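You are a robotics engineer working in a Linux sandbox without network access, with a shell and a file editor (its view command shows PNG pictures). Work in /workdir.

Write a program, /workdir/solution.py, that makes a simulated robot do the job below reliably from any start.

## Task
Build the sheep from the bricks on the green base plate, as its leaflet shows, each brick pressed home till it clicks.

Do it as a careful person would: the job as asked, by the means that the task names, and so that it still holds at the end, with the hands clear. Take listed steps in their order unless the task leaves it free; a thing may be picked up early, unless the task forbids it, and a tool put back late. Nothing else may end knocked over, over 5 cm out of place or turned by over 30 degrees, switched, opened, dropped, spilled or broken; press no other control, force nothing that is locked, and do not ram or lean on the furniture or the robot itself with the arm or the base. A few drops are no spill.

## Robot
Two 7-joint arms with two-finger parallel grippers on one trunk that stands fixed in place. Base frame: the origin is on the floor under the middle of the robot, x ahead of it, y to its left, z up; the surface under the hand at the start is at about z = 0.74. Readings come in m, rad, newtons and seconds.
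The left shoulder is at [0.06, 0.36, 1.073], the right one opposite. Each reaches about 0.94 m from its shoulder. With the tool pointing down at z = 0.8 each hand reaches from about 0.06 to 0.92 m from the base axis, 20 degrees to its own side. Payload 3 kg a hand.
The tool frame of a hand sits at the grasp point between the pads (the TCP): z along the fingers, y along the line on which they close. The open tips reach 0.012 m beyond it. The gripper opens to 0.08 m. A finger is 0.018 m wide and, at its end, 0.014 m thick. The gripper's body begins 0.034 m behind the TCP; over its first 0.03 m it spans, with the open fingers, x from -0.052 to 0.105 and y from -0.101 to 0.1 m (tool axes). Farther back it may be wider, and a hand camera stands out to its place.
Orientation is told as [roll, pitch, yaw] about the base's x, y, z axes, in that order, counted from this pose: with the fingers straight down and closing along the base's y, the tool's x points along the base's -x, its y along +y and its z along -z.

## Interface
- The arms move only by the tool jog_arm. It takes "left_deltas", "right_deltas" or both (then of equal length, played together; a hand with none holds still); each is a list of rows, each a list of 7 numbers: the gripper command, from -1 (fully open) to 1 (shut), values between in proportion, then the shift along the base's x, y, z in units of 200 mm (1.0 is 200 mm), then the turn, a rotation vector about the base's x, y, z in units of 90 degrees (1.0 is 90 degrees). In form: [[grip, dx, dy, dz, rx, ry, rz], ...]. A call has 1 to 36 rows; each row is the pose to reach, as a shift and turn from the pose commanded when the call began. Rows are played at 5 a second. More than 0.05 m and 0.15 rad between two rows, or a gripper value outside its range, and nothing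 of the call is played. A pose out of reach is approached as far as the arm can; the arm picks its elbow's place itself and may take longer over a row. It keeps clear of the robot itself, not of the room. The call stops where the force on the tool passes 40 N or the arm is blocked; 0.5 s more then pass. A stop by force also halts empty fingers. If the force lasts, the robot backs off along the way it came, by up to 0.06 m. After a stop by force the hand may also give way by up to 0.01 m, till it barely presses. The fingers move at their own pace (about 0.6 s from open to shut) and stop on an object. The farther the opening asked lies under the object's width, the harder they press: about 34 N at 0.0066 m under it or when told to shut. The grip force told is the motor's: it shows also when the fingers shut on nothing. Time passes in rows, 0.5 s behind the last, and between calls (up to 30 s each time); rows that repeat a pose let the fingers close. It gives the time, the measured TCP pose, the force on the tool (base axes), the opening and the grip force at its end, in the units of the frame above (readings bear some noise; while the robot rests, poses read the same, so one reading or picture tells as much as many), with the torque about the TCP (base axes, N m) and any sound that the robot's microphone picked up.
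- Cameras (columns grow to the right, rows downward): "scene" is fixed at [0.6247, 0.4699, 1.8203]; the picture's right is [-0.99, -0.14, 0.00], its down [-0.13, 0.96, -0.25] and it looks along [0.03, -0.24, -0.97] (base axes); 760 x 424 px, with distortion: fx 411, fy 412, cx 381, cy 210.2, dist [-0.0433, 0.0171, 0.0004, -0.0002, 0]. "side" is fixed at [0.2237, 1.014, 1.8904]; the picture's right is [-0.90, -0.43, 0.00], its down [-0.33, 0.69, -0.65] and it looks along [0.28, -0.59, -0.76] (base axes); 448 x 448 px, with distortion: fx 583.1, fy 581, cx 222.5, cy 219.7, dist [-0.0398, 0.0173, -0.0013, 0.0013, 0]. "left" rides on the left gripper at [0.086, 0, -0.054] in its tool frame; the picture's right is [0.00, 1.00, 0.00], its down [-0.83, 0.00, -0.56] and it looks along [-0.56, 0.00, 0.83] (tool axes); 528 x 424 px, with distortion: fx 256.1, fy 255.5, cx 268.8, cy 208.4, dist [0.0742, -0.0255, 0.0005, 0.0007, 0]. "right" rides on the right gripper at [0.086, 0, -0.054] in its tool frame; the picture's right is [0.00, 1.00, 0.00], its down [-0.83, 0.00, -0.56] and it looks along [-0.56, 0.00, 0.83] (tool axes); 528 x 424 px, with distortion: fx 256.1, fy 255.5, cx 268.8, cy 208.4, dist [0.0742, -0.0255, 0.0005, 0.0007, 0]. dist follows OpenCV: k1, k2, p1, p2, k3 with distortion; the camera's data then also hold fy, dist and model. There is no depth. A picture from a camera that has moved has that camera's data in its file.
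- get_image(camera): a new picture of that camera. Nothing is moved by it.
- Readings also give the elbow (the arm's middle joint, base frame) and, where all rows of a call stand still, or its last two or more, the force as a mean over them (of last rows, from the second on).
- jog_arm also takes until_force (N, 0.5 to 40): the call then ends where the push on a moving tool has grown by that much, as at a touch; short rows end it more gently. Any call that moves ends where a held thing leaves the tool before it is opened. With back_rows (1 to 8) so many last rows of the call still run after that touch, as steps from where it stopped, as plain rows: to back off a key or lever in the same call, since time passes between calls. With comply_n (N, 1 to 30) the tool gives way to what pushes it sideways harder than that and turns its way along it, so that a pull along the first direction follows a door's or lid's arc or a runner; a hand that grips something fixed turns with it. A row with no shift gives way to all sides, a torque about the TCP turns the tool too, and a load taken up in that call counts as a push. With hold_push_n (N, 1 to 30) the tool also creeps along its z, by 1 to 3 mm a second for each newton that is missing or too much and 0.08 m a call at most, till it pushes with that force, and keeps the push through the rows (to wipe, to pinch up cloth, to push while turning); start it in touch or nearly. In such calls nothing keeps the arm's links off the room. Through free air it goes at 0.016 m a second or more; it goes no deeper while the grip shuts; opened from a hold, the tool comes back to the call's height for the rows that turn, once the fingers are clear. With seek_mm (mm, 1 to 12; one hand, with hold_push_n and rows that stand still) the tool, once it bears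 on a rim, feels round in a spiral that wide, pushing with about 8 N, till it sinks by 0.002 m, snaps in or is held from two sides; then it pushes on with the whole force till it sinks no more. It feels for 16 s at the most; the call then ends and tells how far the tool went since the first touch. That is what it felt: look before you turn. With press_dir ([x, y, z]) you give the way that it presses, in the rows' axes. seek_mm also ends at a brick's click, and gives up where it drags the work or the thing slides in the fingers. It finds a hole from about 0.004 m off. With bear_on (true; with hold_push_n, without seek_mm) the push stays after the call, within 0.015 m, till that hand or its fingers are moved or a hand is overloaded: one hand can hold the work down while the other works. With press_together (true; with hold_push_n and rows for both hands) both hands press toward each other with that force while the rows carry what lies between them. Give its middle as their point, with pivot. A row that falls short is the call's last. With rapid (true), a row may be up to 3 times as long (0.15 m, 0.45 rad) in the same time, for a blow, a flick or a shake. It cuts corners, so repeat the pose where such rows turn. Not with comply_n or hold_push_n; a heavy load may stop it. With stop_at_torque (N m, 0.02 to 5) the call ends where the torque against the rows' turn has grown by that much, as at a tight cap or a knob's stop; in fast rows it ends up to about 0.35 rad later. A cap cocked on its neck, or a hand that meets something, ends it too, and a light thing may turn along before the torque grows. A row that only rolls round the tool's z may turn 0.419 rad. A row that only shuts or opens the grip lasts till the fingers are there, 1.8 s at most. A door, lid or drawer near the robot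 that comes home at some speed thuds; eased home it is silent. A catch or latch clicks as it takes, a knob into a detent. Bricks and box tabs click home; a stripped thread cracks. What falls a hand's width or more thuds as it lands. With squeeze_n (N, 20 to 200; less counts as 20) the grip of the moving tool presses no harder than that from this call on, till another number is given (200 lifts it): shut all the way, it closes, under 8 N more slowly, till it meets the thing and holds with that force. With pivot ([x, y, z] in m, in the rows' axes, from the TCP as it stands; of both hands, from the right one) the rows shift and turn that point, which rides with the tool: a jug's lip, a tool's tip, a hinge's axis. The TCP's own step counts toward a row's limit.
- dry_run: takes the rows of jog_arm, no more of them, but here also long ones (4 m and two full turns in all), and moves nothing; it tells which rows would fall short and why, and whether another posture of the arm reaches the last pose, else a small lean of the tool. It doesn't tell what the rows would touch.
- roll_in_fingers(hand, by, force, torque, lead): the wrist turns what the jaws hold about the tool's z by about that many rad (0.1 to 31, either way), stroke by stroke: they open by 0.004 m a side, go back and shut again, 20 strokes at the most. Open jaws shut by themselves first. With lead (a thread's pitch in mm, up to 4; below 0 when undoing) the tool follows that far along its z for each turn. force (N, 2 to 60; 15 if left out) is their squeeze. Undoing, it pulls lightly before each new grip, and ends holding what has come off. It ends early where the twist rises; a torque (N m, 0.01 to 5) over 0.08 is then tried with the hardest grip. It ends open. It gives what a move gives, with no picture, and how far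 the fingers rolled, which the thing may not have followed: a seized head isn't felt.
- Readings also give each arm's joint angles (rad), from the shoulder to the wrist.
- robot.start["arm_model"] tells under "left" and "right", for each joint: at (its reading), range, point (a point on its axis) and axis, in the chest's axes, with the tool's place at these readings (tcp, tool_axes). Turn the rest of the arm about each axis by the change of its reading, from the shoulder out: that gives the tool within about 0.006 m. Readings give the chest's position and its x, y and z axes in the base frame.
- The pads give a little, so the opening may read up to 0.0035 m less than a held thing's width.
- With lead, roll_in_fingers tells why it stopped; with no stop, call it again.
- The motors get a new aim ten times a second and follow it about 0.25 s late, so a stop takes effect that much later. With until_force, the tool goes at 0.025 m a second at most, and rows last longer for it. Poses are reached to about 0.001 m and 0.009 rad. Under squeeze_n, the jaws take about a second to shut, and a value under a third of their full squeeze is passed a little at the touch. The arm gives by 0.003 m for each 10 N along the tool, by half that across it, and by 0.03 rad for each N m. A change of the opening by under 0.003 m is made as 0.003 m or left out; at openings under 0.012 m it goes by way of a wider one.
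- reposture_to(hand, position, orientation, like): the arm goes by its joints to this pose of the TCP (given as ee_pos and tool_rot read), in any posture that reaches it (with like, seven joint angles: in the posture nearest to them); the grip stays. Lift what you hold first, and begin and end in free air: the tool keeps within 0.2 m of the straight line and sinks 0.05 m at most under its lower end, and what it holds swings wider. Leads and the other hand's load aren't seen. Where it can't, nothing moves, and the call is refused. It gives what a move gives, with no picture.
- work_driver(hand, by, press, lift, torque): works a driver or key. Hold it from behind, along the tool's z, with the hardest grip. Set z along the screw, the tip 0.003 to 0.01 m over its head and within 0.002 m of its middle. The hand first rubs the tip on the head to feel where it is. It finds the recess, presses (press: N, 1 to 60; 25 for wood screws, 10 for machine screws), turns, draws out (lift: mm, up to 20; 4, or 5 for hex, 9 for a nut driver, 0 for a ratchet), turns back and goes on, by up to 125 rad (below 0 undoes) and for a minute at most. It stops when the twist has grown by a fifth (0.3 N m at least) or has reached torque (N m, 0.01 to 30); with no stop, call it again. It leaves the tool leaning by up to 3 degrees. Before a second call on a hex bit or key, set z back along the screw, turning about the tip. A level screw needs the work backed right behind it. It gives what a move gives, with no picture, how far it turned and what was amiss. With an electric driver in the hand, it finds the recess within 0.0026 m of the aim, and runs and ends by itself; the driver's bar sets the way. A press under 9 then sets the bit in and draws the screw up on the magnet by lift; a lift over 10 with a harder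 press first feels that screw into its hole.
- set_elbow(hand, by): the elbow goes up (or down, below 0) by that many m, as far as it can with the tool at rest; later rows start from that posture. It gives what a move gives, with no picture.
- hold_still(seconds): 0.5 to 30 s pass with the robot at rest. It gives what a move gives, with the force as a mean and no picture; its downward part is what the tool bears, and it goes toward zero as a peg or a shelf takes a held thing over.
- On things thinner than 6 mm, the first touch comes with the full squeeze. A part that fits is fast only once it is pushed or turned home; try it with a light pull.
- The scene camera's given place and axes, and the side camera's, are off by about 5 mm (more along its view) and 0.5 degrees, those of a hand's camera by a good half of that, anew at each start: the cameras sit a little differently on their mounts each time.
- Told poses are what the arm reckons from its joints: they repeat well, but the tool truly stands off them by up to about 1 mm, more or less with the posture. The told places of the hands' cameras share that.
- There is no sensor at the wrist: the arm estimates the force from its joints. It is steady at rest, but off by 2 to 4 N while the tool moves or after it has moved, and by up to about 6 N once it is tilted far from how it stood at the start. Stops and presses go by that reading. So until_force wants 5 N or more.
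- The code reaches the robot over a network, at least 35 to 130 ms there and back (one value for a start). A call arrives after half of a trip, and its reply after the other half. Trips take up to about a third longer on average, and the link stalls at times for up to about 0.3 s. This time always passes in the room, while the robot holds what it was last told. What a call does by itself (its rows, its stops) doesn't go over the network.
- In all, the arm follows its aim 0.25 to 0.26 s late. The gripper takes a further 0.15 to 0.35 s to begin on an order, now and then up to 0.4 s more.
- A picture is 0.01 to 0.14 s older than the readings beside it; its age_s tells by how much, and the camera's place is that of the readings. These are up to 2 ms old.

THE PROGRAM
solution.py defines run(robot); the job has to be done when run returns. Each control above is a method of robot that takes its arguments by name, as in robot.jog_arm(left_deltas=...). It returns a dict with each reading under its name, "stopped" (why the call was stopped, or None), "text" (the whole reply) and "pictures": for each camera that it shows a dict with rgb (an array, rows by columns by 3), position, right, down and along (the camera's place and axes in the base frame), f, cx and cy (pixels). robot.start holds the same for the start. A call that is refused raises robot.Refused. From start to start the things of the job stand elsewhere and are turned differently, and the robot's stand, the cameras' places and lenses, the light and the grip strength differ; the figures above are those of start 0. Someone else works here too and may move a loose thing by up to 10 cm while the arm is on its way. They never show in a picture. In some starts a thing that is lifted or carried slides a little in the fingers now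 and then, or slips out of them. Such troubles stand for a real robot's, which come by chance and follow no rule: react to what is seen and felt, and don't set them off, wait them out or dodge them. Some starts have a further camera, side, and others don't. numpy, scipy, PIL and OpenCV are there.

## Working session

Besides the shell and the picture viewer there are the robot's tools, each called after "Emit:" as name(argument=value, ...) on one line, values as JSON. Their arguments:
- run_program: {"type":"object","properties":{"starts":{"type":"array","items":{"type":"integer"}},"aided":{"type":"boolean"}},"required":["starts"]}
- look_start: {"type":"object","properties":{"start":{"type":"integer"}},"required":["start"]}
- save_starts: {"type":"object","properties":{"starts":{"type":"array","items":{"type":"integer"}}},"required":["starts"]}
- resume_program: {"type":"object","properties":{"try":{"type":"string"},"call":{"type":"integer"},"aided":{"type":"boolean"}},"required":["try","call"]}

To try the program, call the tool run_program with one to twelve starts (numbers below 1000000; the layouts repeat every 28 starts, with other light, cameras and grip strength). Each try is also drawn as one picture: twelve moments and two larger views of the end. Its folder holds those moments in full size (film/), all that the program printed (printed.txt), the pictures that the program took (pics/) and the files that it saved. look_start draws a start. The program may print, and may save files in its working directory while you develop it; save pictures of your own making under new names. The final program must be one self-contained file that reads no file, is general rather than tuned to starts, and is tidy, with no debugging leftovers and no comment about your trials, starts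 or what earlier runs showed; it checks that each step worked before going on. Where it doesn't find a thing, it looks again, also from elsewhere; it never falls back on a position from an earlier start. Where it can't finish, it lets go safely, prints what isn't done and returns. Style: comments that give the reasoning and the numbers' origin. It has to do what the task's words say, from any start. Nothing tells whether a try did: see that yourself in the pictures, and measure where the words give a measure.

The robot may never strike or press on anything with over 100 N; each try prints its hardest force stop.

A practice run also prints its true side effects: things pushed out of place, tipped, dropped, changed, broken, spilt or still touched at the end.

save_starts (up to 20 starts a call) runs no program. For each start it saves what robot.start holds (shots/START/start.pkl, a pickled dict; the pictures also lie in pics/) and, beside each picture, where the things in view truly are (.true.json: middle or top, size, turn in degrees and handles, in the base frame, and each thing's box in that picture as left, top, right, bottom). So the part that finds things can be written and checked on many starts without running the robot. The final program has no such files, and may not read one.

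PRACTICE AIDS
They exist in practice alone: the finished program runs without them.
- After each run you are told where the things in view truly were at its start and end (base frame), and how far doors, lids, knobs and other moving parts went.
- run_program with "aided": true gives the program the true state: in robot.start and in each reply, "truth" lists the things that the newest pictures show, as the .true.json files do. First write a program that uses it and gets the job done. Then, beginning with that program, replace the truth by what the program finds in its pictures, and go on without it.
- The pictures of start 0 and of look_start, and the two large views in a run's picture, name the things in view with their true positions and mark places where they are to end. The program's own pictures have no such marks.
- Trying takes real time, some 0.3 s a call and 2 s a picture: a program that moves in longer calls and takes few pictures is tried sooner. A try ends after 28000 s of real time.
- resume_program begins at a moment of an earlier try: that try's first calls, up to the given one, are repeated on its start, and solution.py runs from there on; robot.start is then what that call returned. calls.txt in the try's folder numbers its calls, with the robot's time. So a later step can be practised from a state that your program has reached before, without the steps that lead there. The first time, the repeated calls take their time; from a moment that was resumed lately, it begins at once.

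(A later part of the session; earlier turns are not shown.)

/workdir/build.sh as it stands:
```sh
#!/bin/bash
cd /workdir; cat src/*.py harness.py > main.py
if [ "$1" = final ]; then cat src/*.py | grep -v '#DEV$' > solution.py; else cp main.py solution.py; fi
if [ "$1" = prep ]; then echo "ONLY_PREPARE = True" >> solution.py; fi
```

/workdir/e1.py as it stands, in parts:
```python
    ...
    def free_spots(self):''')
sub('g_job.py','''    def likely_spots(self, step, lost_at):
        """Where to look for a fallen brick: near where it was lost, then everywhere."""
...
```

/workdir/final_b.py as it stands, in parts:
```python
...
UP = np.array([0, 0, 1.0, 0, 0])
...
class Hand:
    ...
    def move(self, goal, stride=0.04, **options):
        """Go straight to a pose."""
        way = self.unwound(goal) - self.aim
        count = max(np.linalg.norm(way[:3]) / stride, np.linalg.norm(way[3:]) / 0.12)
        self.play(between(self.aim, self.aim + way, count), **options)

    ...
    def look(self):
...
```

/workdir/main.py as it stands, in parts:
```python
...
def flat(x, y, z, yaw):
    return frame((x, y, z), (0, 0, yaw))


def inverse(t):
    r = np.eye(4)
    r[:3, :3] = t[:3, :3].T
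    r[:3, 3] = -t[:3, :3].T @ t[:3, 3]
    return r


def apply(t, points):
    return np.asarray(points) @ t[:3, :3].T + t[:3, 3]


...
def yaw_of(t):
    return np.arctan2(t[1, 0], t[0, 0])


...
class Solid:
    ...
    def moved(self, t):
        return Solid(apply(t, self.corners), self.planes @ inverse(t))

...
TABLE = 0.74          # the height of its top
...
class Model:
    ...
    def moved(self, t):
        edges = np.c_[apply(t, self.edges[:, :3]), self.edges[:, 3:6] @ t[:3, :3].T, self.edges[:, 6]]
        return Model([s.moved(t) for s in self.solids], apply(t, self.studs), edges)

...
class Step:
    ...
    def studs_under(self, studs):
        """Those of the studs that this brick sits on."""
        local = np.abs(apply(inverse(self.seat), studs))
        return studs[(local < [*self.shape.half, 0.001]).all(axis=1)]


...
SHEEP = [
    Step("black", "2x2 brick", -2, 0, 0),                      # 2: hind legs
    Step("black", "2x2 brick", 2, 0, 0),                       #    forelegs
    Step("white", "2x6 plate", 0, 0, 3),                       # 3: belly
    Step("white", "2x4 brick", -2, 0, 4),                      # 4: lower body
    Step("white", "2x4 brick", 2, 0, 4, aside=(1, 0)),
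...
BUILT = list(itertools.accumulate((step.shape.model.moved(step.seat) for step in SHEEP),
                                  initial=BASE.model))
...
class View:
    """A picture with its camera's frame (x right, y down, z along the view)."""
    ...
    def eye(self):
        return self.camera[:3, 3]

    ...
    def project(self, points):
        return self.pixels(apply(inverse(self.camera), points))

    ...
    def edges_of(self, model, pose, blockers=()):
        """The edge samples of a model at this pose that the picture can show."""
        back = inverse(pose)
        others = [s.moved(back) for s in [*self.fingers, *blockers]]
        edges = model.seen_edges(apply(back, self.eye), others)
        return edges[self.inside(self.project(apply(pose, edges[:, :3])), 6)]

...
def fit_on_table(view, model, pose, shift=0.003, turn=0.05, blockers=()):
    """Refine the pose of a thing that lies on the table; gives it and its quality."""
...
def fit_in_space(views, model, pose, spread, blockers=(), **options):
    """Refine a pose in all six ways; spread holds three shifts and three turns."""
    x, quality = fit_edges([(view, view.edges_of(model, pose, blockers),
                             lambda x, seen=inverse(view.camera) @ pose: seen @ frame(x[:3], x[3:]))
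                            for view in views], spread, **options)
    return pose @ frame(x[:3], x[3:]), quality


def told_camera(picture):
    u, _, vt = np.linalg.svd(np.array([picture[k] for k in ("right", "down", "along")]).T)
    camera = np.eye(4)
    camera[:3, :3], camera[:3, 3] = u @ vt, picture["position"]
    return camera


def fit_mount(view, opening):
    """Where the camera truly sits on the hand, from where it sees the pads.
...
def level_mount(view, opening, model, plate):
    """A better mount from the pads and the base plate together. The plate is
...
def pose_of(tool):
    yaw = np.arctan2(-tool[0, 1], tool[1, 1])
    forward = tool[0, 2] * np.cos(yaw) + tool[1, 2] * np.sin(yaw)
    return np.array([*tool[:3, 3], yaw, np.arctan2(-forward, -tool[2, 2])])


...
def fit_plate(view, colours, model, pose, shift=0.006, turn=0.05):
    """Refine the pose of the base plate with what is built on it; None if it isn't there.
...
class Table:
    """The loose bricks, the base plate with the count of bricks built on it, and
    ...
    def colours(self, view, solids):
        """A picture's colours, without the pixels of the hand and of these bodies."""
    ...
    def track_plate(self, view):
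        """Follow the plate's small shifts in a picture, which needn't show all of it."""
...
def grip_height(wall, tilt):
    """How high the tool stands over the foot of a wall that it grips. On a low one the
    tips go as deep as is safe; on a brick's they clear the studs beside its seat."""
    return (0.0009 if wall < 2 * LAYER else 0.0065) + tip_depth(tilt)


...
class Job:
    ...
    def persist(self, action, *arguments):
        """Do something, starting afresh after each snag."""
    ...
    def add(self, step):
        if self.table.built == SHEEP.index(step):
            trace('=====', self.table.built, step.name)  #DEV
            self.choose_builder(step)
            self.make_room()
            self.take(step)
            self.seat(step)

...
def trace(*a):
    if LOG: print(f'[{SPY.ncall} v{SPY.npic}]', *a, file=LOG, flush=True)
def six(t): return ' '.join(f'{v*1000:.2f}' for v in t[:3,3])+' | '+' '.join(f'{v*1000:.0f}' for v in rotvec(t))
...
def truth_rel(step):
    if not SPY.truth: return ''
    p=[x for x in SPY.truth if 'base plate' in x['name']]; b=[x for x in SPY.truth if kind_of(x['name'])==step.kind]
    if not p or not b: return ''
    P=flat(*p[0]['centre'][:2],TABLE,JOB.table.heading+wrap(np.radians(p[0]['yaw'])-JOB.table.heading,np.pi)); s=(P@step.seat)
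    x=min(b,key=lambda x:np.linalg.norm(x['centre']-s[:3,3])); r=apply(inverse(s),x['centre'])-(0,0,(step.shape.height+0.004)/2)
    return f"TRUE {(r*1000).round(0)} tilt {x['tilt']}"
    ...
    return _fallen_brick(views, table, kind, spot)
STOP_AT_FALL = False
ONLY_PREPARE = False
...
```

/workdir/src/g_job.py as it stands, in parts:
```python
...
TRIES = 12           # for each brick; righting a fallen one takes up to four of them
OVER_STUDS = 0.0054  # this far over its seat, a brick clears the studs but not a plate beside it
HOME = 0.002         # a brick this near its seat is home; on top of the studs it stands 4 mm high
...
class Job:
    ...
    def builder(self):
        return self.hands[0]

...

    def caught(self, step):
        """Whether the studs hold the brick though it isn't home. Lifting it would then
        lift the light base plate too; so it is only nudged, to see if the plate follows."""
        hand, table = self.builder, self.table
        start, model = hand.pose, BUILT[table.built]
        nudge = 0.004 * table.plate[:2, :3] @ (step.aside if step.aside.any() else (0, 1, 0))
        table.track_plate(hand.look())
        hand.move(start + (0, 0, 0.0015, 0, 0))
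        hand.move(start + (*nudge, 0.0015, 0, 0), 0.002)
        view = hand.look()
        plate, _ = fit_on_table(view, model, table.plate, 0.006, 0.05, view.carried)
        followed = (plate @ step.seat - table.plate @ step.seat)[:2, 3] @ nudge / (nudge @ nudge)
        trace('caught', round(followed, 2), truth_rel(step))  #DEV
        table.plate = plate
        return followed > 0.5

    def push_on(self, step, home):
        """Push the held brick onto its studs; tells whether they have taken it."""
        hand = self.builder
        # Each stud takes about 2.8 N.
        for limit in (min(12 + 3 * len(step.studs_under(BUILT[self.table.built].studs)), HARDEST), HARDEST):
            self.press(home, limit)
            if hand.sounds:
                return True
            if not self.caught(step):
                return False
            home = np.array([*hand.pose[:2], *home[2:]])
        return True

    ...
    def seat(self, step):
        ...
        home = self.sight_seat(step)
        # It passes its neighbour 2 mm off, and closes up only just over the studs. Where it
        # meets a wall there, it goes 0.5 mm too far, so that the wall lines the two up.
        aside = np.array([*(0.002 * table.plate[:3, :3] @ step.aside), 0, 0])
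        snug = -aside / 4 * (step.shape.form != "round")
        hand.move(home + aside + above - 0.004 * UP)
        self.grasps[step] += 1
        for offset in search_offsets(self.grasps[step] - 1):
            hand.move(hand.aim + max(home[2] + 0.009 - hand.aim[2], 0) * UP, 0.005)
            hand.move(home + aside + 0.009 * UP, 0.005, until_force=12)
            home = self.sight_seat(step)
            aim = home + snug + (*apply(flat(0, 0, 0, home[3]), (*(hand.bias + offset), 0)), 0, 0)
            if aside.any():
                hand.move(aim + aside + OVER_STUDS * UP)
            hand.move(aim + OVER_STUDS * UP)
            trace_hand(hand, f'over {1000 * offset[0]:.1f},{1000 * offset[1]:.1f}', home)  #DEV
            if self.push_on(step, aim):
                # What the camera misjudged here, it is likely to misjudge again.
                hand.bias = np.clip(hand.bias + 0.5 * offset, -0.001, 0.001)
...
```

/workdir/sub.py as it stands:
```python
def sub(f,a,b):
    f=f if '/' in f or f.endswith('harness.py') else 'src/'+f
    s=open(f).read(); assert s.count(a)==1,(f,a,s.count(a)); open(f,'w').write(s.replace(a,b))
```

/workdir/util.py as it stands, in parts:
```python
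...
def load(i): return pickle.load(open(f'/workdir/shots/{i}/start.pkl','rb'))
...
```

View /workdir/sheet143.png

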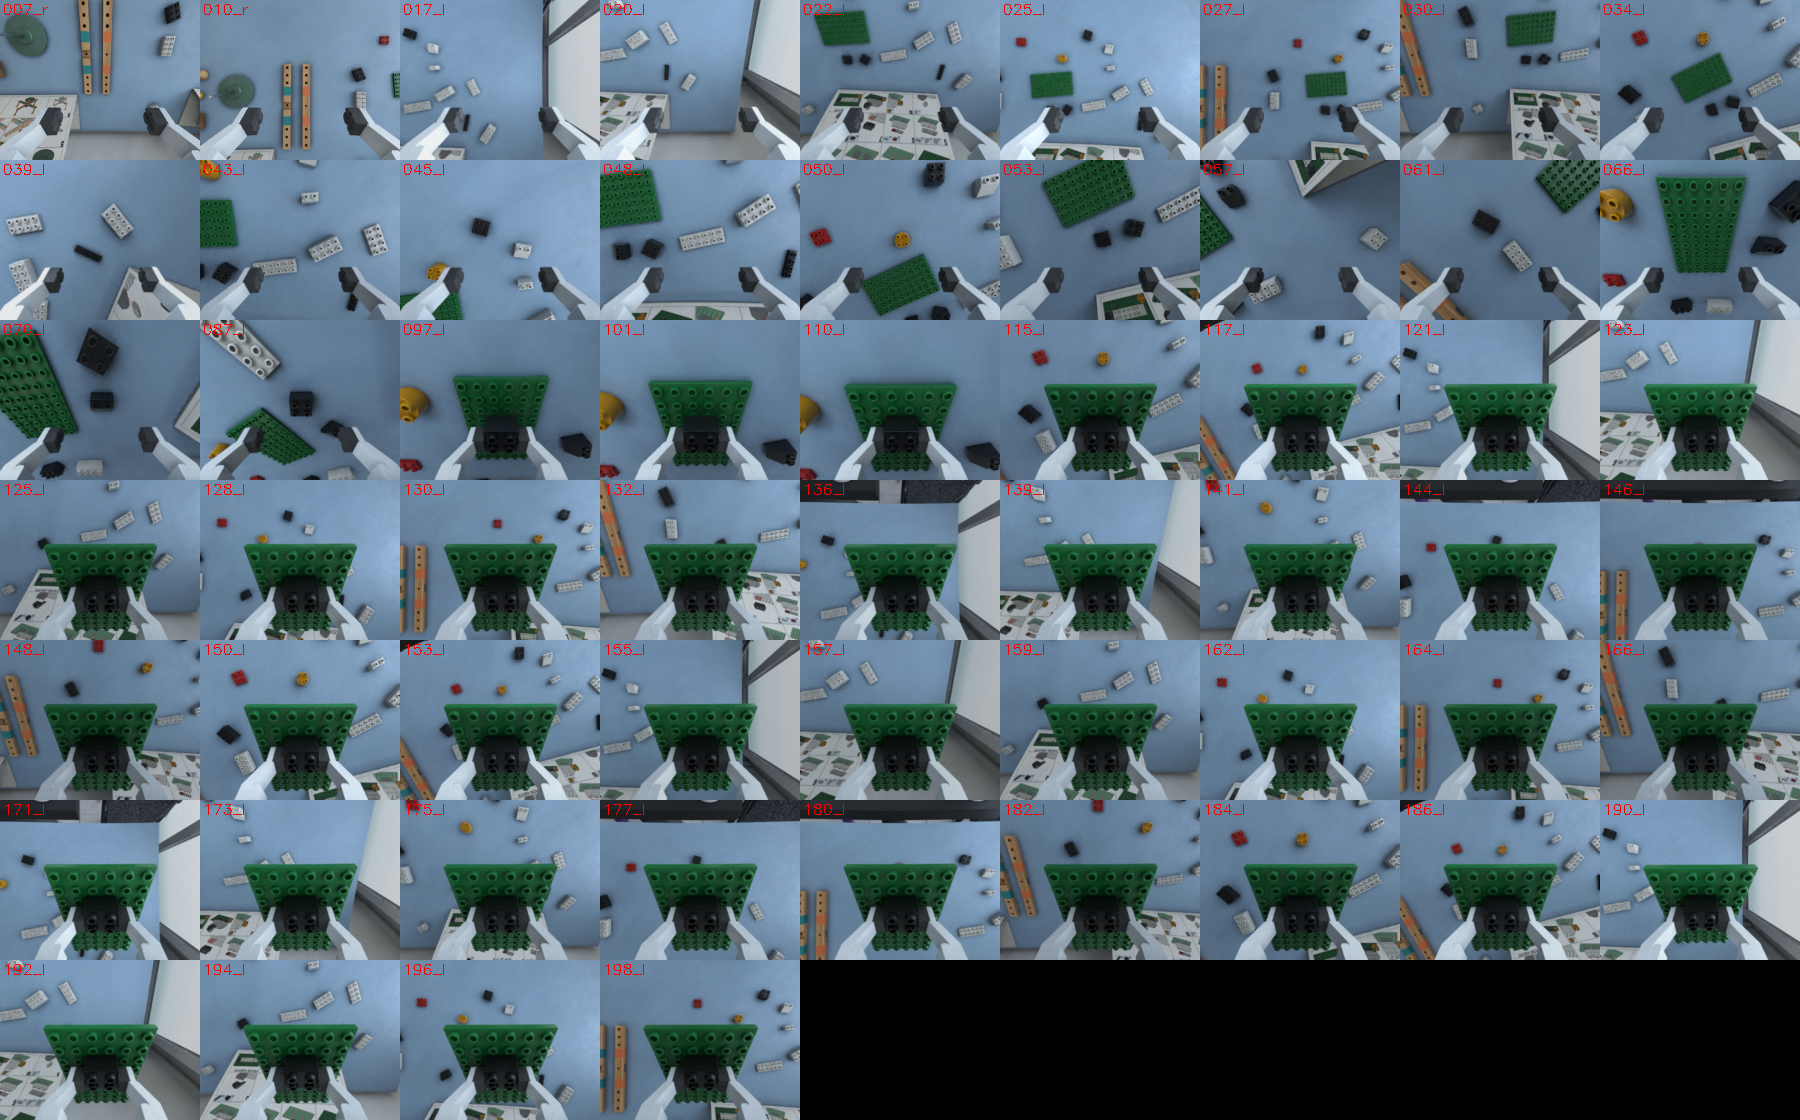

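View /workdir/runs/032_start143/film.png

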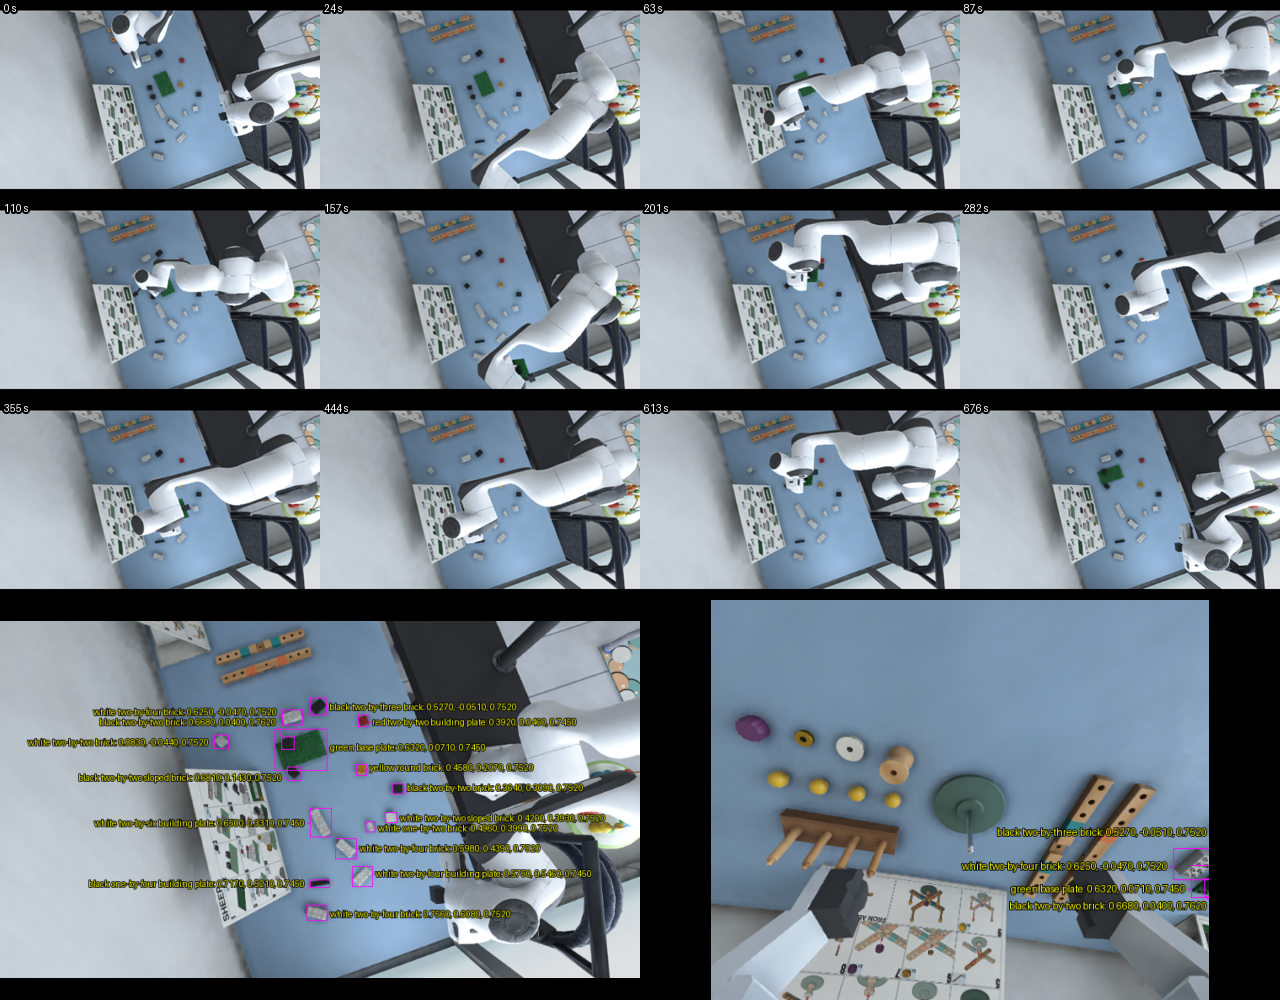

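```bash
cd /workdir && cat > t_143.py <<'E'
import json,pickle,cv2,numpy as np
from main import *
import main
d='runs/032_start143/pics/'
def pic(n,side='left'):
    j=json.load(open(f'{d}{n:03d}_{side}.json')); j['rgb']=cv2.imread(f'{d}{n:03d}_{side}.png')[...,::-1].copy(); return j
# told mount
told=np.eye(4); told[:3,:3]=np.array([[0,1,0],[-0.829,0,-0.559],[-0.559,0,0.829]]).T; told[:3,3]=(0.086,0,-0.054)
u,_,vt=np.linalg.svd(told[:3,:3]); told[:3,:3]=u@vt
def tool(n): return told_camera(pic(n))@inverse(told)
mount,q=fit_mount(View(pic(17),tool(17),told,0.08),0.08); print(q)
plate=flat(0.563,0.164,TABLE,np.radians(-85)); t=Table(); t.plate=plate
v=View(pic(66),tool(66),mount,0.08); t.track_plate(v); mount=level_mount(v,0.08,BUILT[0],t.plate); print(fit_plate.stats, t.plate[:3,3], np.degrees(yaw_of(t.plate)))
step=SHEEP[0]
for n in (97,101,110):
    v=View(pic(n),tool(n),mount,0.0305); T=tool(n); print(n,pose_of(T).round(4))
    h=grip_height(step.shape.height,0)
    v.carried=[step.shape.hull.moved(flat(*T[:2,3],T[2,3]-h,pose_of(T)[3]))]
    c=t.colours(v,[]); p=fit_plate(v,c,BUILT[0],t.plate); print('  ',fit_plate.stats,None if p is None else (p[:3,3].round(4),np.degrees(yaw_of(p)).round(2)))
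    pp,qq=fit_in_space([v],BUILT[0],t.plate,[0.003]*3+[0.05]*3,v.carried,reaches=(5,4,3,2,1.5,1)); print('   space',round(qq,2),six(inverse(t.plate)@pp))
    if p is not None: t.plate=p
    im=pic(n)['rgb'][...,::-1].copy(); m=im.copy(); m[c.table]=(255,0,255); m[c.masks['green']]=(0,255,0); m[c.hidden]//=3
    pose,_=fit_on_table(v,BUILT[0],t.plate,0.006,0.05,v.carried)
    for x,y in v.project(apply(pose,v.edges_of(BUILT[0],pose,v.carried)[:,:3])): cv2.circle(im,(int(round(x)),int(round(y))),0,(0,0,255))
    cv2.imwrite(f'/tmp/m{n}.png',np.vstack([im,m]))
cv2.imwrite('dbg143.png',np.hstack([cv2.imread(f'/tmp/m{n}.png') for n in (97,101,110)]))
E
python3 t_143.py
```

```text
0.8465491134383678
(0.39, np.float64(0.0), np.float64(0.98), np.float64(0.0)) [0.5629 0.1633 0.74  ] -85.60057216707881
97 [ 0.5605  0.1947  0.7836 -1.4933 -0.0007]
   (0.65, np.float64(0.001), np.float64(0.95), np.float64(0.0)) (array([0.563 , 0.1641, 0.74  ]), np.float64(-85.67))
   space 0.65 -0.76 0.16 0.00 | -2 0 -1
101 [ 0.561   0.1955  0.7743 -1.4929 -0.0001]
   (0.61, np.float64(0.0), np.float64(0.96), np.float64(0.0)) (array([0.5632, 0.1638, 0.74  ]), np.float64(-85.63))
   space 0.62 0.23 0.19 0.09 | -4 0 0
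110 [ 0.5607  0.1945  0.7683 -1.493  -0.0005]
   (0.25, np.float64(0.0), np.float64(0.99), np.float64(0.006)) None
   space 0.6 0.55 -0.06 2.03 | -6 -1 0
```

View /workdir/dbg143.png

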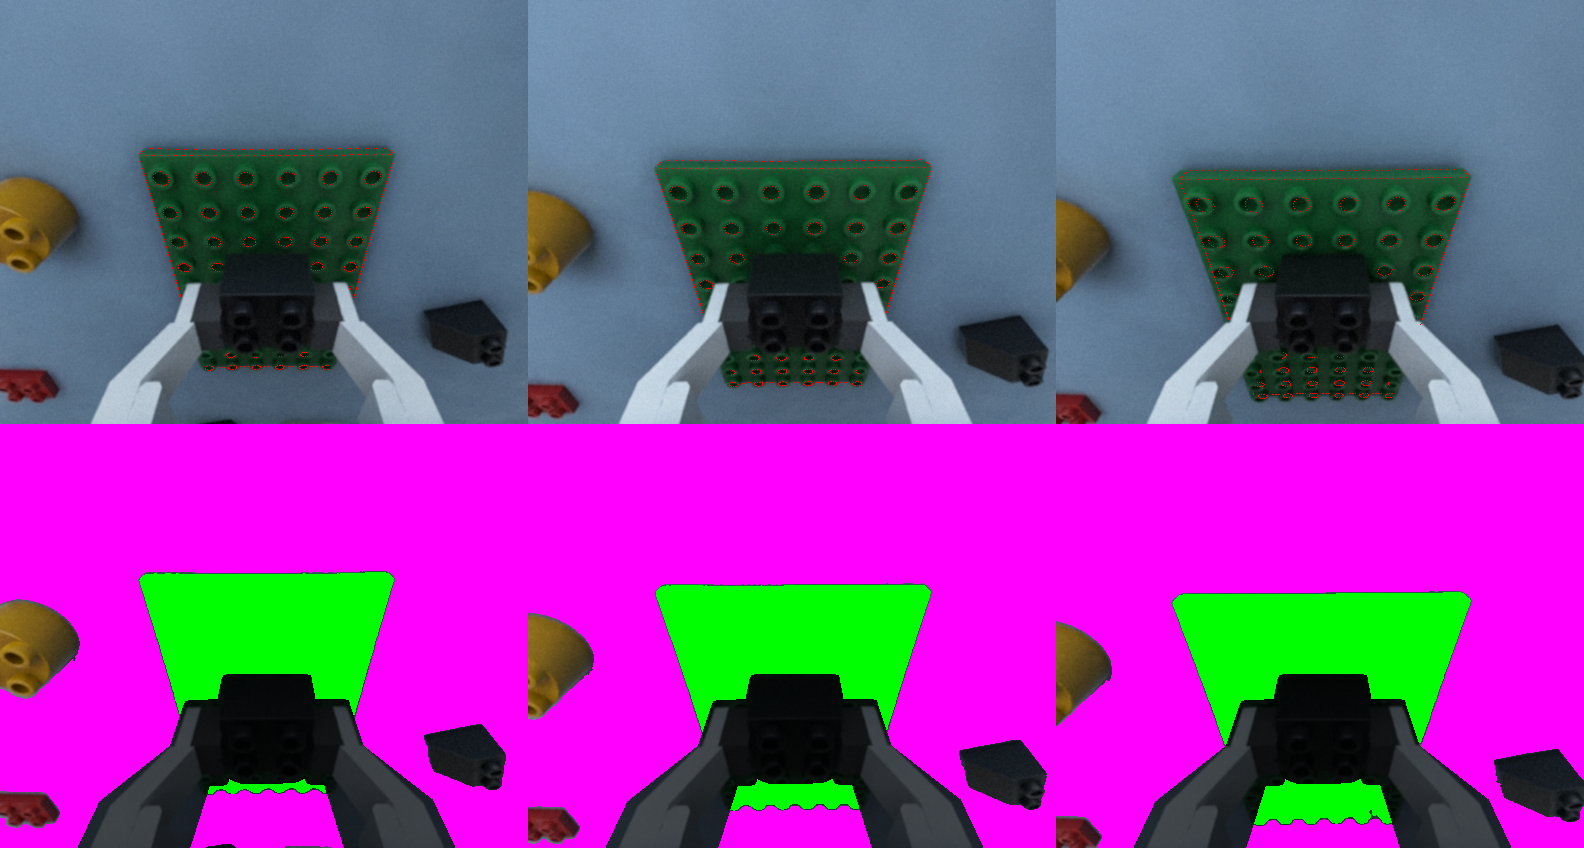

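```bash
cd /workdir && ./build.sh && cat > exp10.py <<'E'

def first(robot):
    job=Job(robot); job.persist(job.prepare)
    try: job.add(SHEEP[0]); job.add(SHEEP[1])
    except Snag as e: trace('SNAG',e)
    trace([ (x['name'],x['centre'],x['tilt']) for x in SPY.truth if 'base' in x['name'] or 'black two-by-two b' in x['name']])
_run=first
E
cat main.py exp10.py > solution.py
```

```text
(no output)
```

Emit:
run_program(starts=[143], aided=true)

```text
start 143: the program ran to its end; ended at 91 s after 52 calls; force stops 0; side effects: none; picture: runs/033_start143/film.png
truly, at the start (base frame, m): green base plate middle [0.563, 0.164, 0.745], turned -85.0 degrees; black two-by-two brick middle [0.364, 0.309, 0.752], turned 162.0 degrees; black two-by-two brick middle [0.664, 0.225, 0.752], turned -32.0 degrees; white two-by-six building plate middle [0.65, 0.331, 0.745], turned -80.0 degrees; white two-by-four brick middle [0.598, 0.439, 0.752], turned -59.0 degrees; white two-by-four brick middle [0.756, 0.608, 0.752], turned 147.0 degrees; white two-by-four brick middle [0.625, -0.047, 0.752], turned -1.0 degrees; white two-by-two sloped brick middle [0.42, 0.393, 0.752], turned -10.0 degrees; white two-by-two brick middle [0.883, -0.044, 0.752], turned 25.0 degrees; white two-by-four building plate middle [0.575, 0.546, 0.745], turned -153.0 degrees; red two-by-two building plate middle [0.392, 0.046, 0.745], turned 89.0 degrees; black two-by-three brick middle [0.527, -0.051, 0.752], turned -157.0 degrees; black one-by-four building plate middle [0.717, 0.521, 0.745], turned -10.0 degrees; black two-by-two sloped brick middle [0.665, 0.156, 0.752], turned -94.0 degrees; white one-by-two brick middle [0.496, 0.399, 0.752], turned 97.0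 degrees; yellow round brick middle [0.458, 0.207, 0.752], turned -16.0 degrees
truly, at the end (base frame, m): green base plate middle [0.554, 0.215, 0.745], turned -85.0 degrees; black two-by-two brick middle [0.364, 0.309, 0.752], turned 162.0 degrees; black two-by-two brick middle [0.664, 0.225, 0.752], turned -32.0 degrees; white two-by-six building plate middle [0.65, 0.331, 0.745], turned -80.0 degrees; white two-by-four brick middle [0.598, 0.439, 0.752], turned -59.0 degrees; white two-by-four brick middle [0.756, 0.608, 0.752], turned 147.0 degrees; white two-by-four brick middle [0.625, -0.047, 0.752], turned -1.0 degrees; white two-by-two sloped brick middle [0.42, 0.393, 0.752], turned -10.0 degrees; white two-by-two brick middle [0.883, -0.044, 0.752], turned 25.0 degrees; white two-by-four building plate middle [0.575, 0.546, 0.745], turned -153.0 degrees; red two-by-two building plate middle [0.392, 0.046, 0.745], turned 89.0 degrees; black two-by-three brick middle [0.527, -0.051, 0.752], turned -157.0 degrees; black one-by-four building plate middle [0.717, 0.521, 0.745], turned -10.0 degrees; black two-by-two sloped brick middle [0.665, 0.156, 0.752], turned -94.0 degrees; white one-by-two brick middle [0.496, 0.399, 0.752], turned 97.0 degrees; yellow round brick middle [0.458, 0.207, 0.752], turned -16.0 degrees
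```

```bash
cd /workdir && cp final_b.py solution.py; d=$(ls -d runs/033*); sed -n '/=====/,$p' $d/log.txt | cut -c1-220
```

```text
[48 v17] ===== 0 black 2x2 brick
[52 v18] plate 0.36 0.125 0.85 0.077
[52 v18] SNAG the base plate isn't where it was
[52 v18] [('green base plate', [0.554, 0.215, 0.745], 0), ('black two-by-two brick', [0.364, 0.309, 0.752], 0), ('black two-by-two brick', [0.664, 0.225, 0.752], 0)]
[52 v18] END 0 real 111 cpu 12
```

```bash
cd /workdir && cat > probe1.py <<'E'
import numpy as np, pickle
def show(tag,r):
    print(tag,r['left_ee_pos'],'F',r['left_contact_force'],'o',r['left_opening'],r.get('heard'),r.get('stopped'),
          [(x['name'][:7],list(x['centre']),x['tilt']) for x in r.get('truth') or [] if 'base' in x['name'] or 'black two-by-two b' in x['name']])
def run(robot):
    show('start',robot.start)
    show('img',robot.get_image(camera='left'))
    for k in range(8):
        show(f'up{k}',robot.jog_arm(left_deltas=[[1,0,0,0.0015/0.2,0,0,0]]*2))
        show('img',robot.get_image(camera='left'))
E
cp probe1.py solution.py
```

```text
(no output)
```

Emit:
resume_program(try="032_start143", call=86, aided=true)

```text
start 143: the program crashed; ended at 142 s after 1 calls; force stops 0; side effects: sheep is still touched; picture: runs/034_start143/film.png
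truly, at the start (base frame, m): green base plate middle [0.563, 0.164, 0.745], turned -85.0 degrees; black two-by-two brick middle [0.364, 0.309, 0.752], turned 162.0 degrees; black two-by-two brick middle [0.664, 0.225, 0.752], turned -32.0 degrees; white two-by-six building plate middle [0.65, 0.331, 0.745], turned -80.0 degrees; white two-by-four brick middle [0.598, 0.439, 0.752], turned -59.0 degrees; white two-by-four brick middle [0.756, 0.608, 0.752], turned 147.0 degrees; white two-by-four brick middle [0.625, -0.047, 0.752], turned -1.0 degrees; white two-by-two sloped brick middle [0.42, 0.393, 0.752], turned -10.0 degrees; white two-by-two brick middle [0.883, -0.044, 0.752], turned 25.0 degrees; white two-by-four building plate middle [0.575, 0.546, 0.745], turned -153.0 degrees; red two-by-two building plate middle [0.392, 0.046, 0.745], turned 89.0 degrees; black two-by-three brick middle [0.527, -0.051, 0.752], turned -157.0 degrees; black one-by-four building plate middle [0.717, 0.521, 0.745], turned -10.0 degrees; black two-by-two sloped brick middle [0.665, 0.156, 0.752], turned -94.0 degrees; white one-by-two brick middle [0.496, 0.399, 0.752], turned 97.0 degrees; yellow round brick middle [0.458, 0.207, 0.752], turned -16.0 degrees
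truly, at the end (base frame, m): green base plate middle [0.563, 0.164, 0.745], turned -86.0 degrees; black two-by-two brick middle [0.364, 0.309, 0.752], turned 162.0 degrees; black two-by-two brick middle [0.56, 0.195, 0.762], turned 4.0 degrees; white two-by-six building plate middle [0.65, 0.331, 0.745], turned -80.0 degrees; white two-by-four brick middle [0.598, 0.439, 0.752], turned -59.0 degrees; white two-by-four brick middle [0.756, 0.608, 0.752], turned 147.0 degrees; white two-by-four brick middle [0.625, -0.047, 0.752], turned -1.0 degrees; white two-by-two sloped brick middle [0.42, 0.393, 0.752], turned -10.0 degrees; white two-by-two brick middle [0.883, -0.044, 0.752], turned 25.0 degrees; white two-by-four building plate middle [0.575, 0.546, 0.745], turned -153.0 degrees; red two-by-two building plate middle [0.392, 0.046, 0.745], turned 89.0 degrees; black two-by-three brick middle [0.527, -0.051, 0.752], turned -157.0 degrees; black one-by-four building plate middle [0.717, 0.521, 0.745], turned -10.0 degrees; black two-by-two sloped brick middle [0.68, 0.14, 0.752], turned -154.0 degrees; white one-by-two brick middle [0.496, 0.399, 0.752], turned 97.0 degrees; yellow round brick middle [0.458, 0.207, 0.752], turned -16.0 degrees
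start [0.5605, 0.1943, 0.7683] F [0.9, -0.1, 23.4] o 0.0309 None None [('green b', [0.563, 0.164, 0.745], 0), ('black t', [0.364, 0.309, 0.752], 0), ('black t', [0.56, 0.195, 0.762], 1)]
Traceback (most recent call last):
  File "solution.py", line 7, in run
    show('img',robot.get_image(camera='left'))
    ~~~~^^^^^^^^^^^^^^^^^^^^^^^^^^^^^^^^^^^^^^
  File "solution.py", line 3, in show
    print(tag,r['left_ee_pos'],'F',r['left_contact_force'],'o',r['left_opening'],r.get('heard'),r.get('stopped'),
              ~^^^^^^^^^^^^^^^
KeyError: 'left_ee_pos'
```

```bash
cd /workdir && cp final_b.py solution.py
```

```text
(no output)
```

```bash
cd /workdir && cat > probe1.py <<'E'
def show(tag,r):
    print(tag,r.get('left_ee_pos'),'F',r.get('left_contact_force'),'o',r.get('left_opening'),r.get('heard'),r.get('stopped'),
          [(x['name'][:7],x['centre'][2],x['tilt']) for x in r.get('truth') or [] if 'base' in x['name'] or ('black two-by-two b' in x['name'] and x['centre'][0]>0.5)])
def run(robot):
    show('start',robot.start)
    show('img',robot.get_image(camera='left'))
    for k in range(8):
        show(f'up{k}',robot.jog_arm(left_deltas=[[1,0,0,0.0015/0.2,0,0,0]]*2))
        show('img',robot.get_image(camera='left'))
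E
cp probe1.py solution.py
```

```text
(no output)
```

Emit:
resume_program(try="032_start143", call=86, aided=true)

```text
start 143: the program ran to its end; ended at 152 s after 17 calls; force stops 0; side effects: sheep is still touched; picture: runs/035_start143/film.png
truly, at the start (base frame, m): green base plate middle [0.563, 0.164, 0.745], turned -85.0 degrees; black two-by-two brick middle [0.364, 0.309, 0.752], turned 162.0 degrees; black two-by-two brick middle [0.664, 0.225, 0.752], turned -32.0 degrees; white two-by-six building plate middle [0.65, 0.331, 0.745], turned -80.0 degrees; white two-by-four brick middle [0.598, 0.439, 0.752], turned -59.0 degrees; white two-by-four brick middle [0.756, 0.608, 0.752], turned 147.0 degrees; white two-by-four brick middle [0.625, -0.047, 0.752], turned -1.0 degrees; white two-by-two sloped brick middle [0.42, 0.393, 0.752], turned -10.0 degrees; white two-by-two brick middle [0.883, -0.044, 0.752], turned 25.0 degrees; white two-by-four building plate middle [0.575, 0.546, 0.745], turned -153.0 degrees; red two-by-two building plate middle [0.392, 0.046, 0.745], turned 89.0 degrees; black two-by-three brick middle [0.527, -0.051, 0.752], turned -157.0 degrees; black one-by-four building plate middle [0.717, 0.521, 0.745], turned -10.0 degrees; black two-by-two sloped brick middle [0.665, 0.156, 0.752], turned -94.0 degrees; white one-by-two brick middle [0.496, 0.399, 0.752], turned 97.0 degrees; yellow round brick middle [0.458, 0.207, 0.752], turned -16.0 degrees
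truly, at the end (base frame, m): green base plate middle [0.559, 0.164, 0.749], turned -85.0 degrees; black two-by-two brick middle [0.364, 0.309, 0.752], turned 162.0 degrees; black two-by-two brick middle [0.557, 0.196, 0.762], turned 4.0 degrees; white two-by-six building plate middle [0.65, 0.331, 0.745], turned -80.0 degrees; white two-by-four brick middle [0.598, 0.439, 0.752], turned -59.0 degrees; white two-by-four brick middle [0.756, 0.608, 0.752], turned 147.0 degrees; white two-by-four brick middle [0.625, -0.047, 0.752], turned -1.0 degrees; white two-by-two sloped brick middle [0.42, 0.393, 0.752], turned -10.0 degrees; white two-by-two brick middle [0.883, -0.044, 0.752], turned 25.0 degrees; white two-by-four building plate middle [0.575, 0.546, 0.745], turned -153.0 degrees; red two-by-two building plate middle [0.392, 0.046, 0.745], turned 89.0 degrees; black two-by-three brick middle [0.527, -0.051, 0.752], turned -157.0 degrees; black one-by-four building plate middle [0.717, 0.521, 0.745], turned -10.0 degrees; black two-by-two sloped brick middle [0.68, 0.14, 0.752], turned -154.0 degrees; white one-by-two brick middle [0.496, 0.399, 0.752], turned 97.0 degrees; yellow round brick middle [0.458, 0.207, 0.752], turned -16.0 degrees
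start [0.5605, 0.1943, 0.7683] F [0.9, -0.1, 23.4] o 0.0309 None None [('green b', 0.745, 0), ('black t', 0.762, 1)]
img None F None o None None None [('green b', 0.745, 0), ('black t', 0.762, 1)]
up0 [0.5592, 0.1949, 0.7644] F [1.5, -1.7, 10.4] o 0.0309 click None [('green b', 0.745, 0), ('black t', 0.758, 0)]
img None F None o None None None [('green b', 0.745, 0), ('black t', 0.758, 0)]
up1 [0.559, 0.195, 0.7644] F [2.4, -2.3, 7.8] o 0.0309 None None [('green b', 0.745, 0), ('black t', 0.758, 0)]
img None F None o None None None [('green b', 0.745, 0), ('black t', 0.758, 0)]
up2 [0.5582, 0.1949, 0.7645] F [3.4, -2.5, 6.5] o 0.0309 None None [('green b', 0.745, 0), ('black t', 0.758, 0)]
img None F None o None None None [('green b', 0.745, 0), ('black t', 0.758, 0)]
up3 [0.5573, 0.1953, 0.7644] F [1.5, -2.2, 3.3] o 0.0309 None None [('green b', 0.745, 0), ('black t', 0.758, 0)]
img None F None o None None None [('green b', 0.745, 0), ('black t', 0.758, 0)]
up4 [0.5568, 0.1956, 0.7641] F [1.9, -2.5, 2.0] o 0.0309 None None [('green b', 0.745, 0), ('black t', 0.758, 1)]
img None F None o None None None [('green b', 0.745, 0), ('black t', 0.758, 1)]
up5 [0.5569, 0.1957, 0.7652] F [0.1, -1.8, -2.2] o 0.0309 None None [('green b', 0.746, 0), ('black t', 0.759, 1)]
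img None F None o None None None [('green b', 0.746, 0), ('black t', 0.759, 1)]
up6 [0.5566, 0.1956, 0.7671] F [-0.4, -0.7, -1.2] o 0.0309 None None [('green b', 0.748, 0), ('black t', 0.761, 1)]
img None F None o None None None [('green b', 0.748, 0), ('black t', 0.761, 1)]
up7 [0.5566, 0.1957, 0.7683] F [-0.5, -1.5, -0.8] o 0.0309 None None [('green b', 0.749, 0), ('black t', 0.762, 1)]
img None F None o None None None [('green b', 0.749, 0), ('black t', 0.762, 1)]
```

```bash
cd /workdir && cp final_b.py solution.py; ls runs/035*/pics
```

```text
111_left.json
111_left.png
113_left.json
113_left.png
115_left.json
115_left.png
117_left.json
117_left.png
119_left.json
119_left.png
121_left.json
121_left.png
124_left.json
124_left.png
126_left.json
126_left.png
128_left.json
128_left.png
```

```bash
cd /workdir && python3 - <<'E'
from sub import sub
s=open('src/g_job.py').read()
a=s.index('    def caught(self, step):'); b=s.index('    def push_on(self, step, home):')
print(s[a:b])
new='''    def plate_hangs(self):
        """Whether the base plate has left its place on the table since the brick was pressed
        on it. It is so light that it comes along with a brick that its studs hold."""
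        with contextlib.suppress(Snag):
            self.table.track_plate(self.builder.look())
        return self.table.plate_moved

    def caught(self, step, home):
        """Whether the studs hold the brick though it isn't home. It is first only nudged,
        to see if the plate follows, and then lifted just clear of the studs."""
        hand, table = self.builder, self.table
        # A brick that sinks in only as the push is eased off takes the plate up a little.
        if self.plate_hangs():
            return True
        start, model = hand.pose, BUILT[table.built]
        nudge = 0.004 * table.plate[:2, :3] @ (step.aside if step.aside.any() else (0, 1, 0))
        hand.move(start + (0, 0, 0.0015, 0, 0))
        hand.move(start + (*nudge, 0.0015, 0, 0), 0.002)
        view = hand.look()
        plate, _ = fit_on_table(view, model, table.plate, 0.006, 0.05, view.carried)
        followed = (plate @ step.seat - table.plate @ step.seat)[:2, 3] @ nudge / (nudge @ nudge)
        table.plate = plate
        trace('caught', round(followed, 2), truth_rel(step))  #DEV
        if followed > 0.5:
            return True
        hand.move(hand.aim + (home[2] + SIGHTING - hand.aim[2]) * UP, 0.005)
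        return self.plate_hangs()

'''
open('src/g_job.py','w').write(s[:a]+new+s[b:])
sub('g_job.py','if not self.caught(step):','if not self.caught(step, home):')
sub('g_job.py','''            hand.move(hand.aim + max(home[2] + 0.009 - hand.aim[2], 0) * UP, 0.005)
            hand.move(home + aside + 0.009 * UP, 0.005, until_force=12)
''','''            hand.move(home + aside + SIGHTING * UP, 0.005, until_force=12)
''')
sub('g_job.py','''OVER_STUDS = 0.0054 ''','''SIGHTING = 0.009     # this far over its seat, a brick is lined up for the last time
OVER_STUDS = 0.0054 ''')
E
sed -n '/def push_on/,/def confirm/p' src/g_job.py
```

```text
    def caught(self, step):
        """Whether the studs hold the brick though it isn't home. Lifting it would then
        lift the light base plate too; so it is only nudged, to see if the plate follows."""
        hand, table = self.builder, self.table
        start, model = hand.pose, BUILT[table.built]
        nudge = 0.004 * table.plate[:2, :3] @ (step.aside if step.aside.any() else (0, 1, 0))
        table.track_plate(hand.look())
        hand.move(start + (0, 0, 0.0015, 0, 0))
        hand.move(start + (*nudge, 0.0015, 0, 0), 0.002)
        view = hand.look()
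        plate, _ = fit_on_table(view, model, table.plate, 0.006, 0.05, view.carried)
        followed = (plate @ step.seat - table.plate @ step.seat)[:2, 3] @ nudge / (nudge @ nudge)
        trace('caught', round(followed, 2), truth_rel(step))  #DEV
        table.plate = plate
        return followed > 0.5


    def push_on(self, step, home):
        """Push the held brick onto its studs; tells whether they have taken it."""
        hand = self.builder
        # Each stud takes about 2.8 N.
        for limit in (min(12 + 3 * len(step.studs_under(BUILT[self.table.built].studs)), HARDEST), HARDEST):
            self.press(home, limit)
            if hand.sounds:
                return True
            if not self.caught(step, home):
                return False
            home = np.array([*hand.pose[:2], *home[2:]])
        return True

    def tamp(self, step):
        """Press a brick that sits on its seat home with the shut fingers; tells if it is."""
        hand, table = self.builder, self.table
        x, y, z = apply(step.seat, step.shape.model.studs.mean(axis=0))
        poses = [pose_of(table.plate @ tool_frame([x, y, z + STUD_HEIGHT + tip_depth(tilt), yaw, tilt]))
                 for yaw, tilt in (grip[3:] for grip in seating_grips(step))]
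        home = hand.unwound(min(poses, key=lambda pose: (
            not hand.reaches(pose), abs(hand.polar(pose) - hand.polar(hand.pose))[3:].sum())))
        hand.asked_opening = 0
        self.travel(hand, home + 0.03 * UP)
        hand.set_opening(0)
        hand.lower(home + 0.007 * UP)
        self.press(home, HARDEST)
        done = "click" in hand.sounds or hand.pose[2] - home[2] < HOME
        trace('tamp', done, truth_rel(step))  #DEV
        hand.move(hand.aim + 0.04 * UP, 0.01)
        return done

    def seat(self, step):
        """Put the held brick on its seat, press it home and let go."""
        hand, table = self.builder, self.table
        top = BUILT[table.built].studs[:, 2].max() + STUD_HEIGHT
        above = (max(top - step.seat[2, 3], STUD_HEIGHT) + 0.014) * UP
        self.travel(hand, pose_bringing(hand.held, table.plate @ step.seat) + above)
        home = self.sight_seat(step)
        # It passes its neighbour 2 mm off, and closes up only just over the studs. Where it
        # meets a wall there, it goes 0.5 mm too far, so that the wall lines the two up.
        aside = np.array([*(0.002 * table.plate[:3, :3] @ step.aside), 0, 0])
        snug = -aside / 4 * (step.shape.form != "round")
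        hand.move(home + aside + above - 0.004 * UP)
        self.grasps[step] += 1
        for offset in search_offsets(self.grasps[step] - 1):
            hand.move(home + aside + SIGHTING * UP, 0.005, until_force=12)
            home = self.sight_seat(step)
            aim = home + snug + (*apply(flat(0, 0, 0, home[3]), (*(hand.bias + offset), 0)), 0, 0)
            if aside.any():
                hand.move(aim + aside + OVER_STUDS * UP)
            hand.move(aim + OVER_STUDS * UP)
            trace_hand(hand, f'over {1000 * offset[0]:.1f},{1000 * offset[1]:.1f}', home)  #DEV
            if self.push_on(step, aim):
                # What the camera misjudged here, it is likely to misjudge again.
                hand.bias = np.clip(hand.bias + 0.5 * offset, -0.001, 0.001)
                break
            print(f"Trying again: the {step.name} has missed its studs.")
        else:
            raise Snag(f"the {step.name} won't go onto its studs")
        # A pop tells that a joint below has come open, which a push from above shuts again.
        clicked = set(hand.sounds) == {"click"} and hand.pose[2] - home[2] < HOME
        hand.let_go(hand.opening + JAW_ROOM)
        if not (clicked or self.tamp(step)):
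            raise Lost(step, home[:3], "isn't home")
        self.confirm(step)

    def confirm(self, step):
```

```bash
cd /workdir && python3 - <<'E'
from sub import sub
sub('g_job.py','''        if followed > 0.5:
''','''        followed *= not FALSE_NEGATIVE  #DEV
        if followed > 0.5:
''')
sub('harness.py','STOP_AT_FALL = False','STOP_AT_FALL = FALSE_NEGATIVE = False')
E
./build.sh && cat > exp11.py <<'E'

_press=Job.press; SEEN=set()
def press(s,home,limit):
    global FALSE_NEGATIVE
    n=s.table.built; h=s.builder; FALSE_NEGATIVE=False
    if n in SEEN or not h.load: return _press(s,home,limit)
    SEEN.add(n); mode=(n+int(s.table.plate[0,3]*20))%2
    _press(s,home,max(3,1.6*len(SHEEP[n].studs_under(BUILT[n].studs))))
    trace('##### weak',n,'raise' if mode else 'false negative',h.sounds)
    if h.sounds: return
    if mode: h.move(h.aim+0.003*UP)
    else: FALSE_NEGATIVE=True
Job.press=press
_hangs=Job.plate_hangs
def hangs(s):
    r=_hangs(s); trace('hangs',r,[(x['centre'][2],x['tilt']) for x in SPY.truth if 'base' in x['name']]); return r
Job.plate_hangs=hangs
E
cat main.py exp11.py > solution.py
```

```text
(no output)
```

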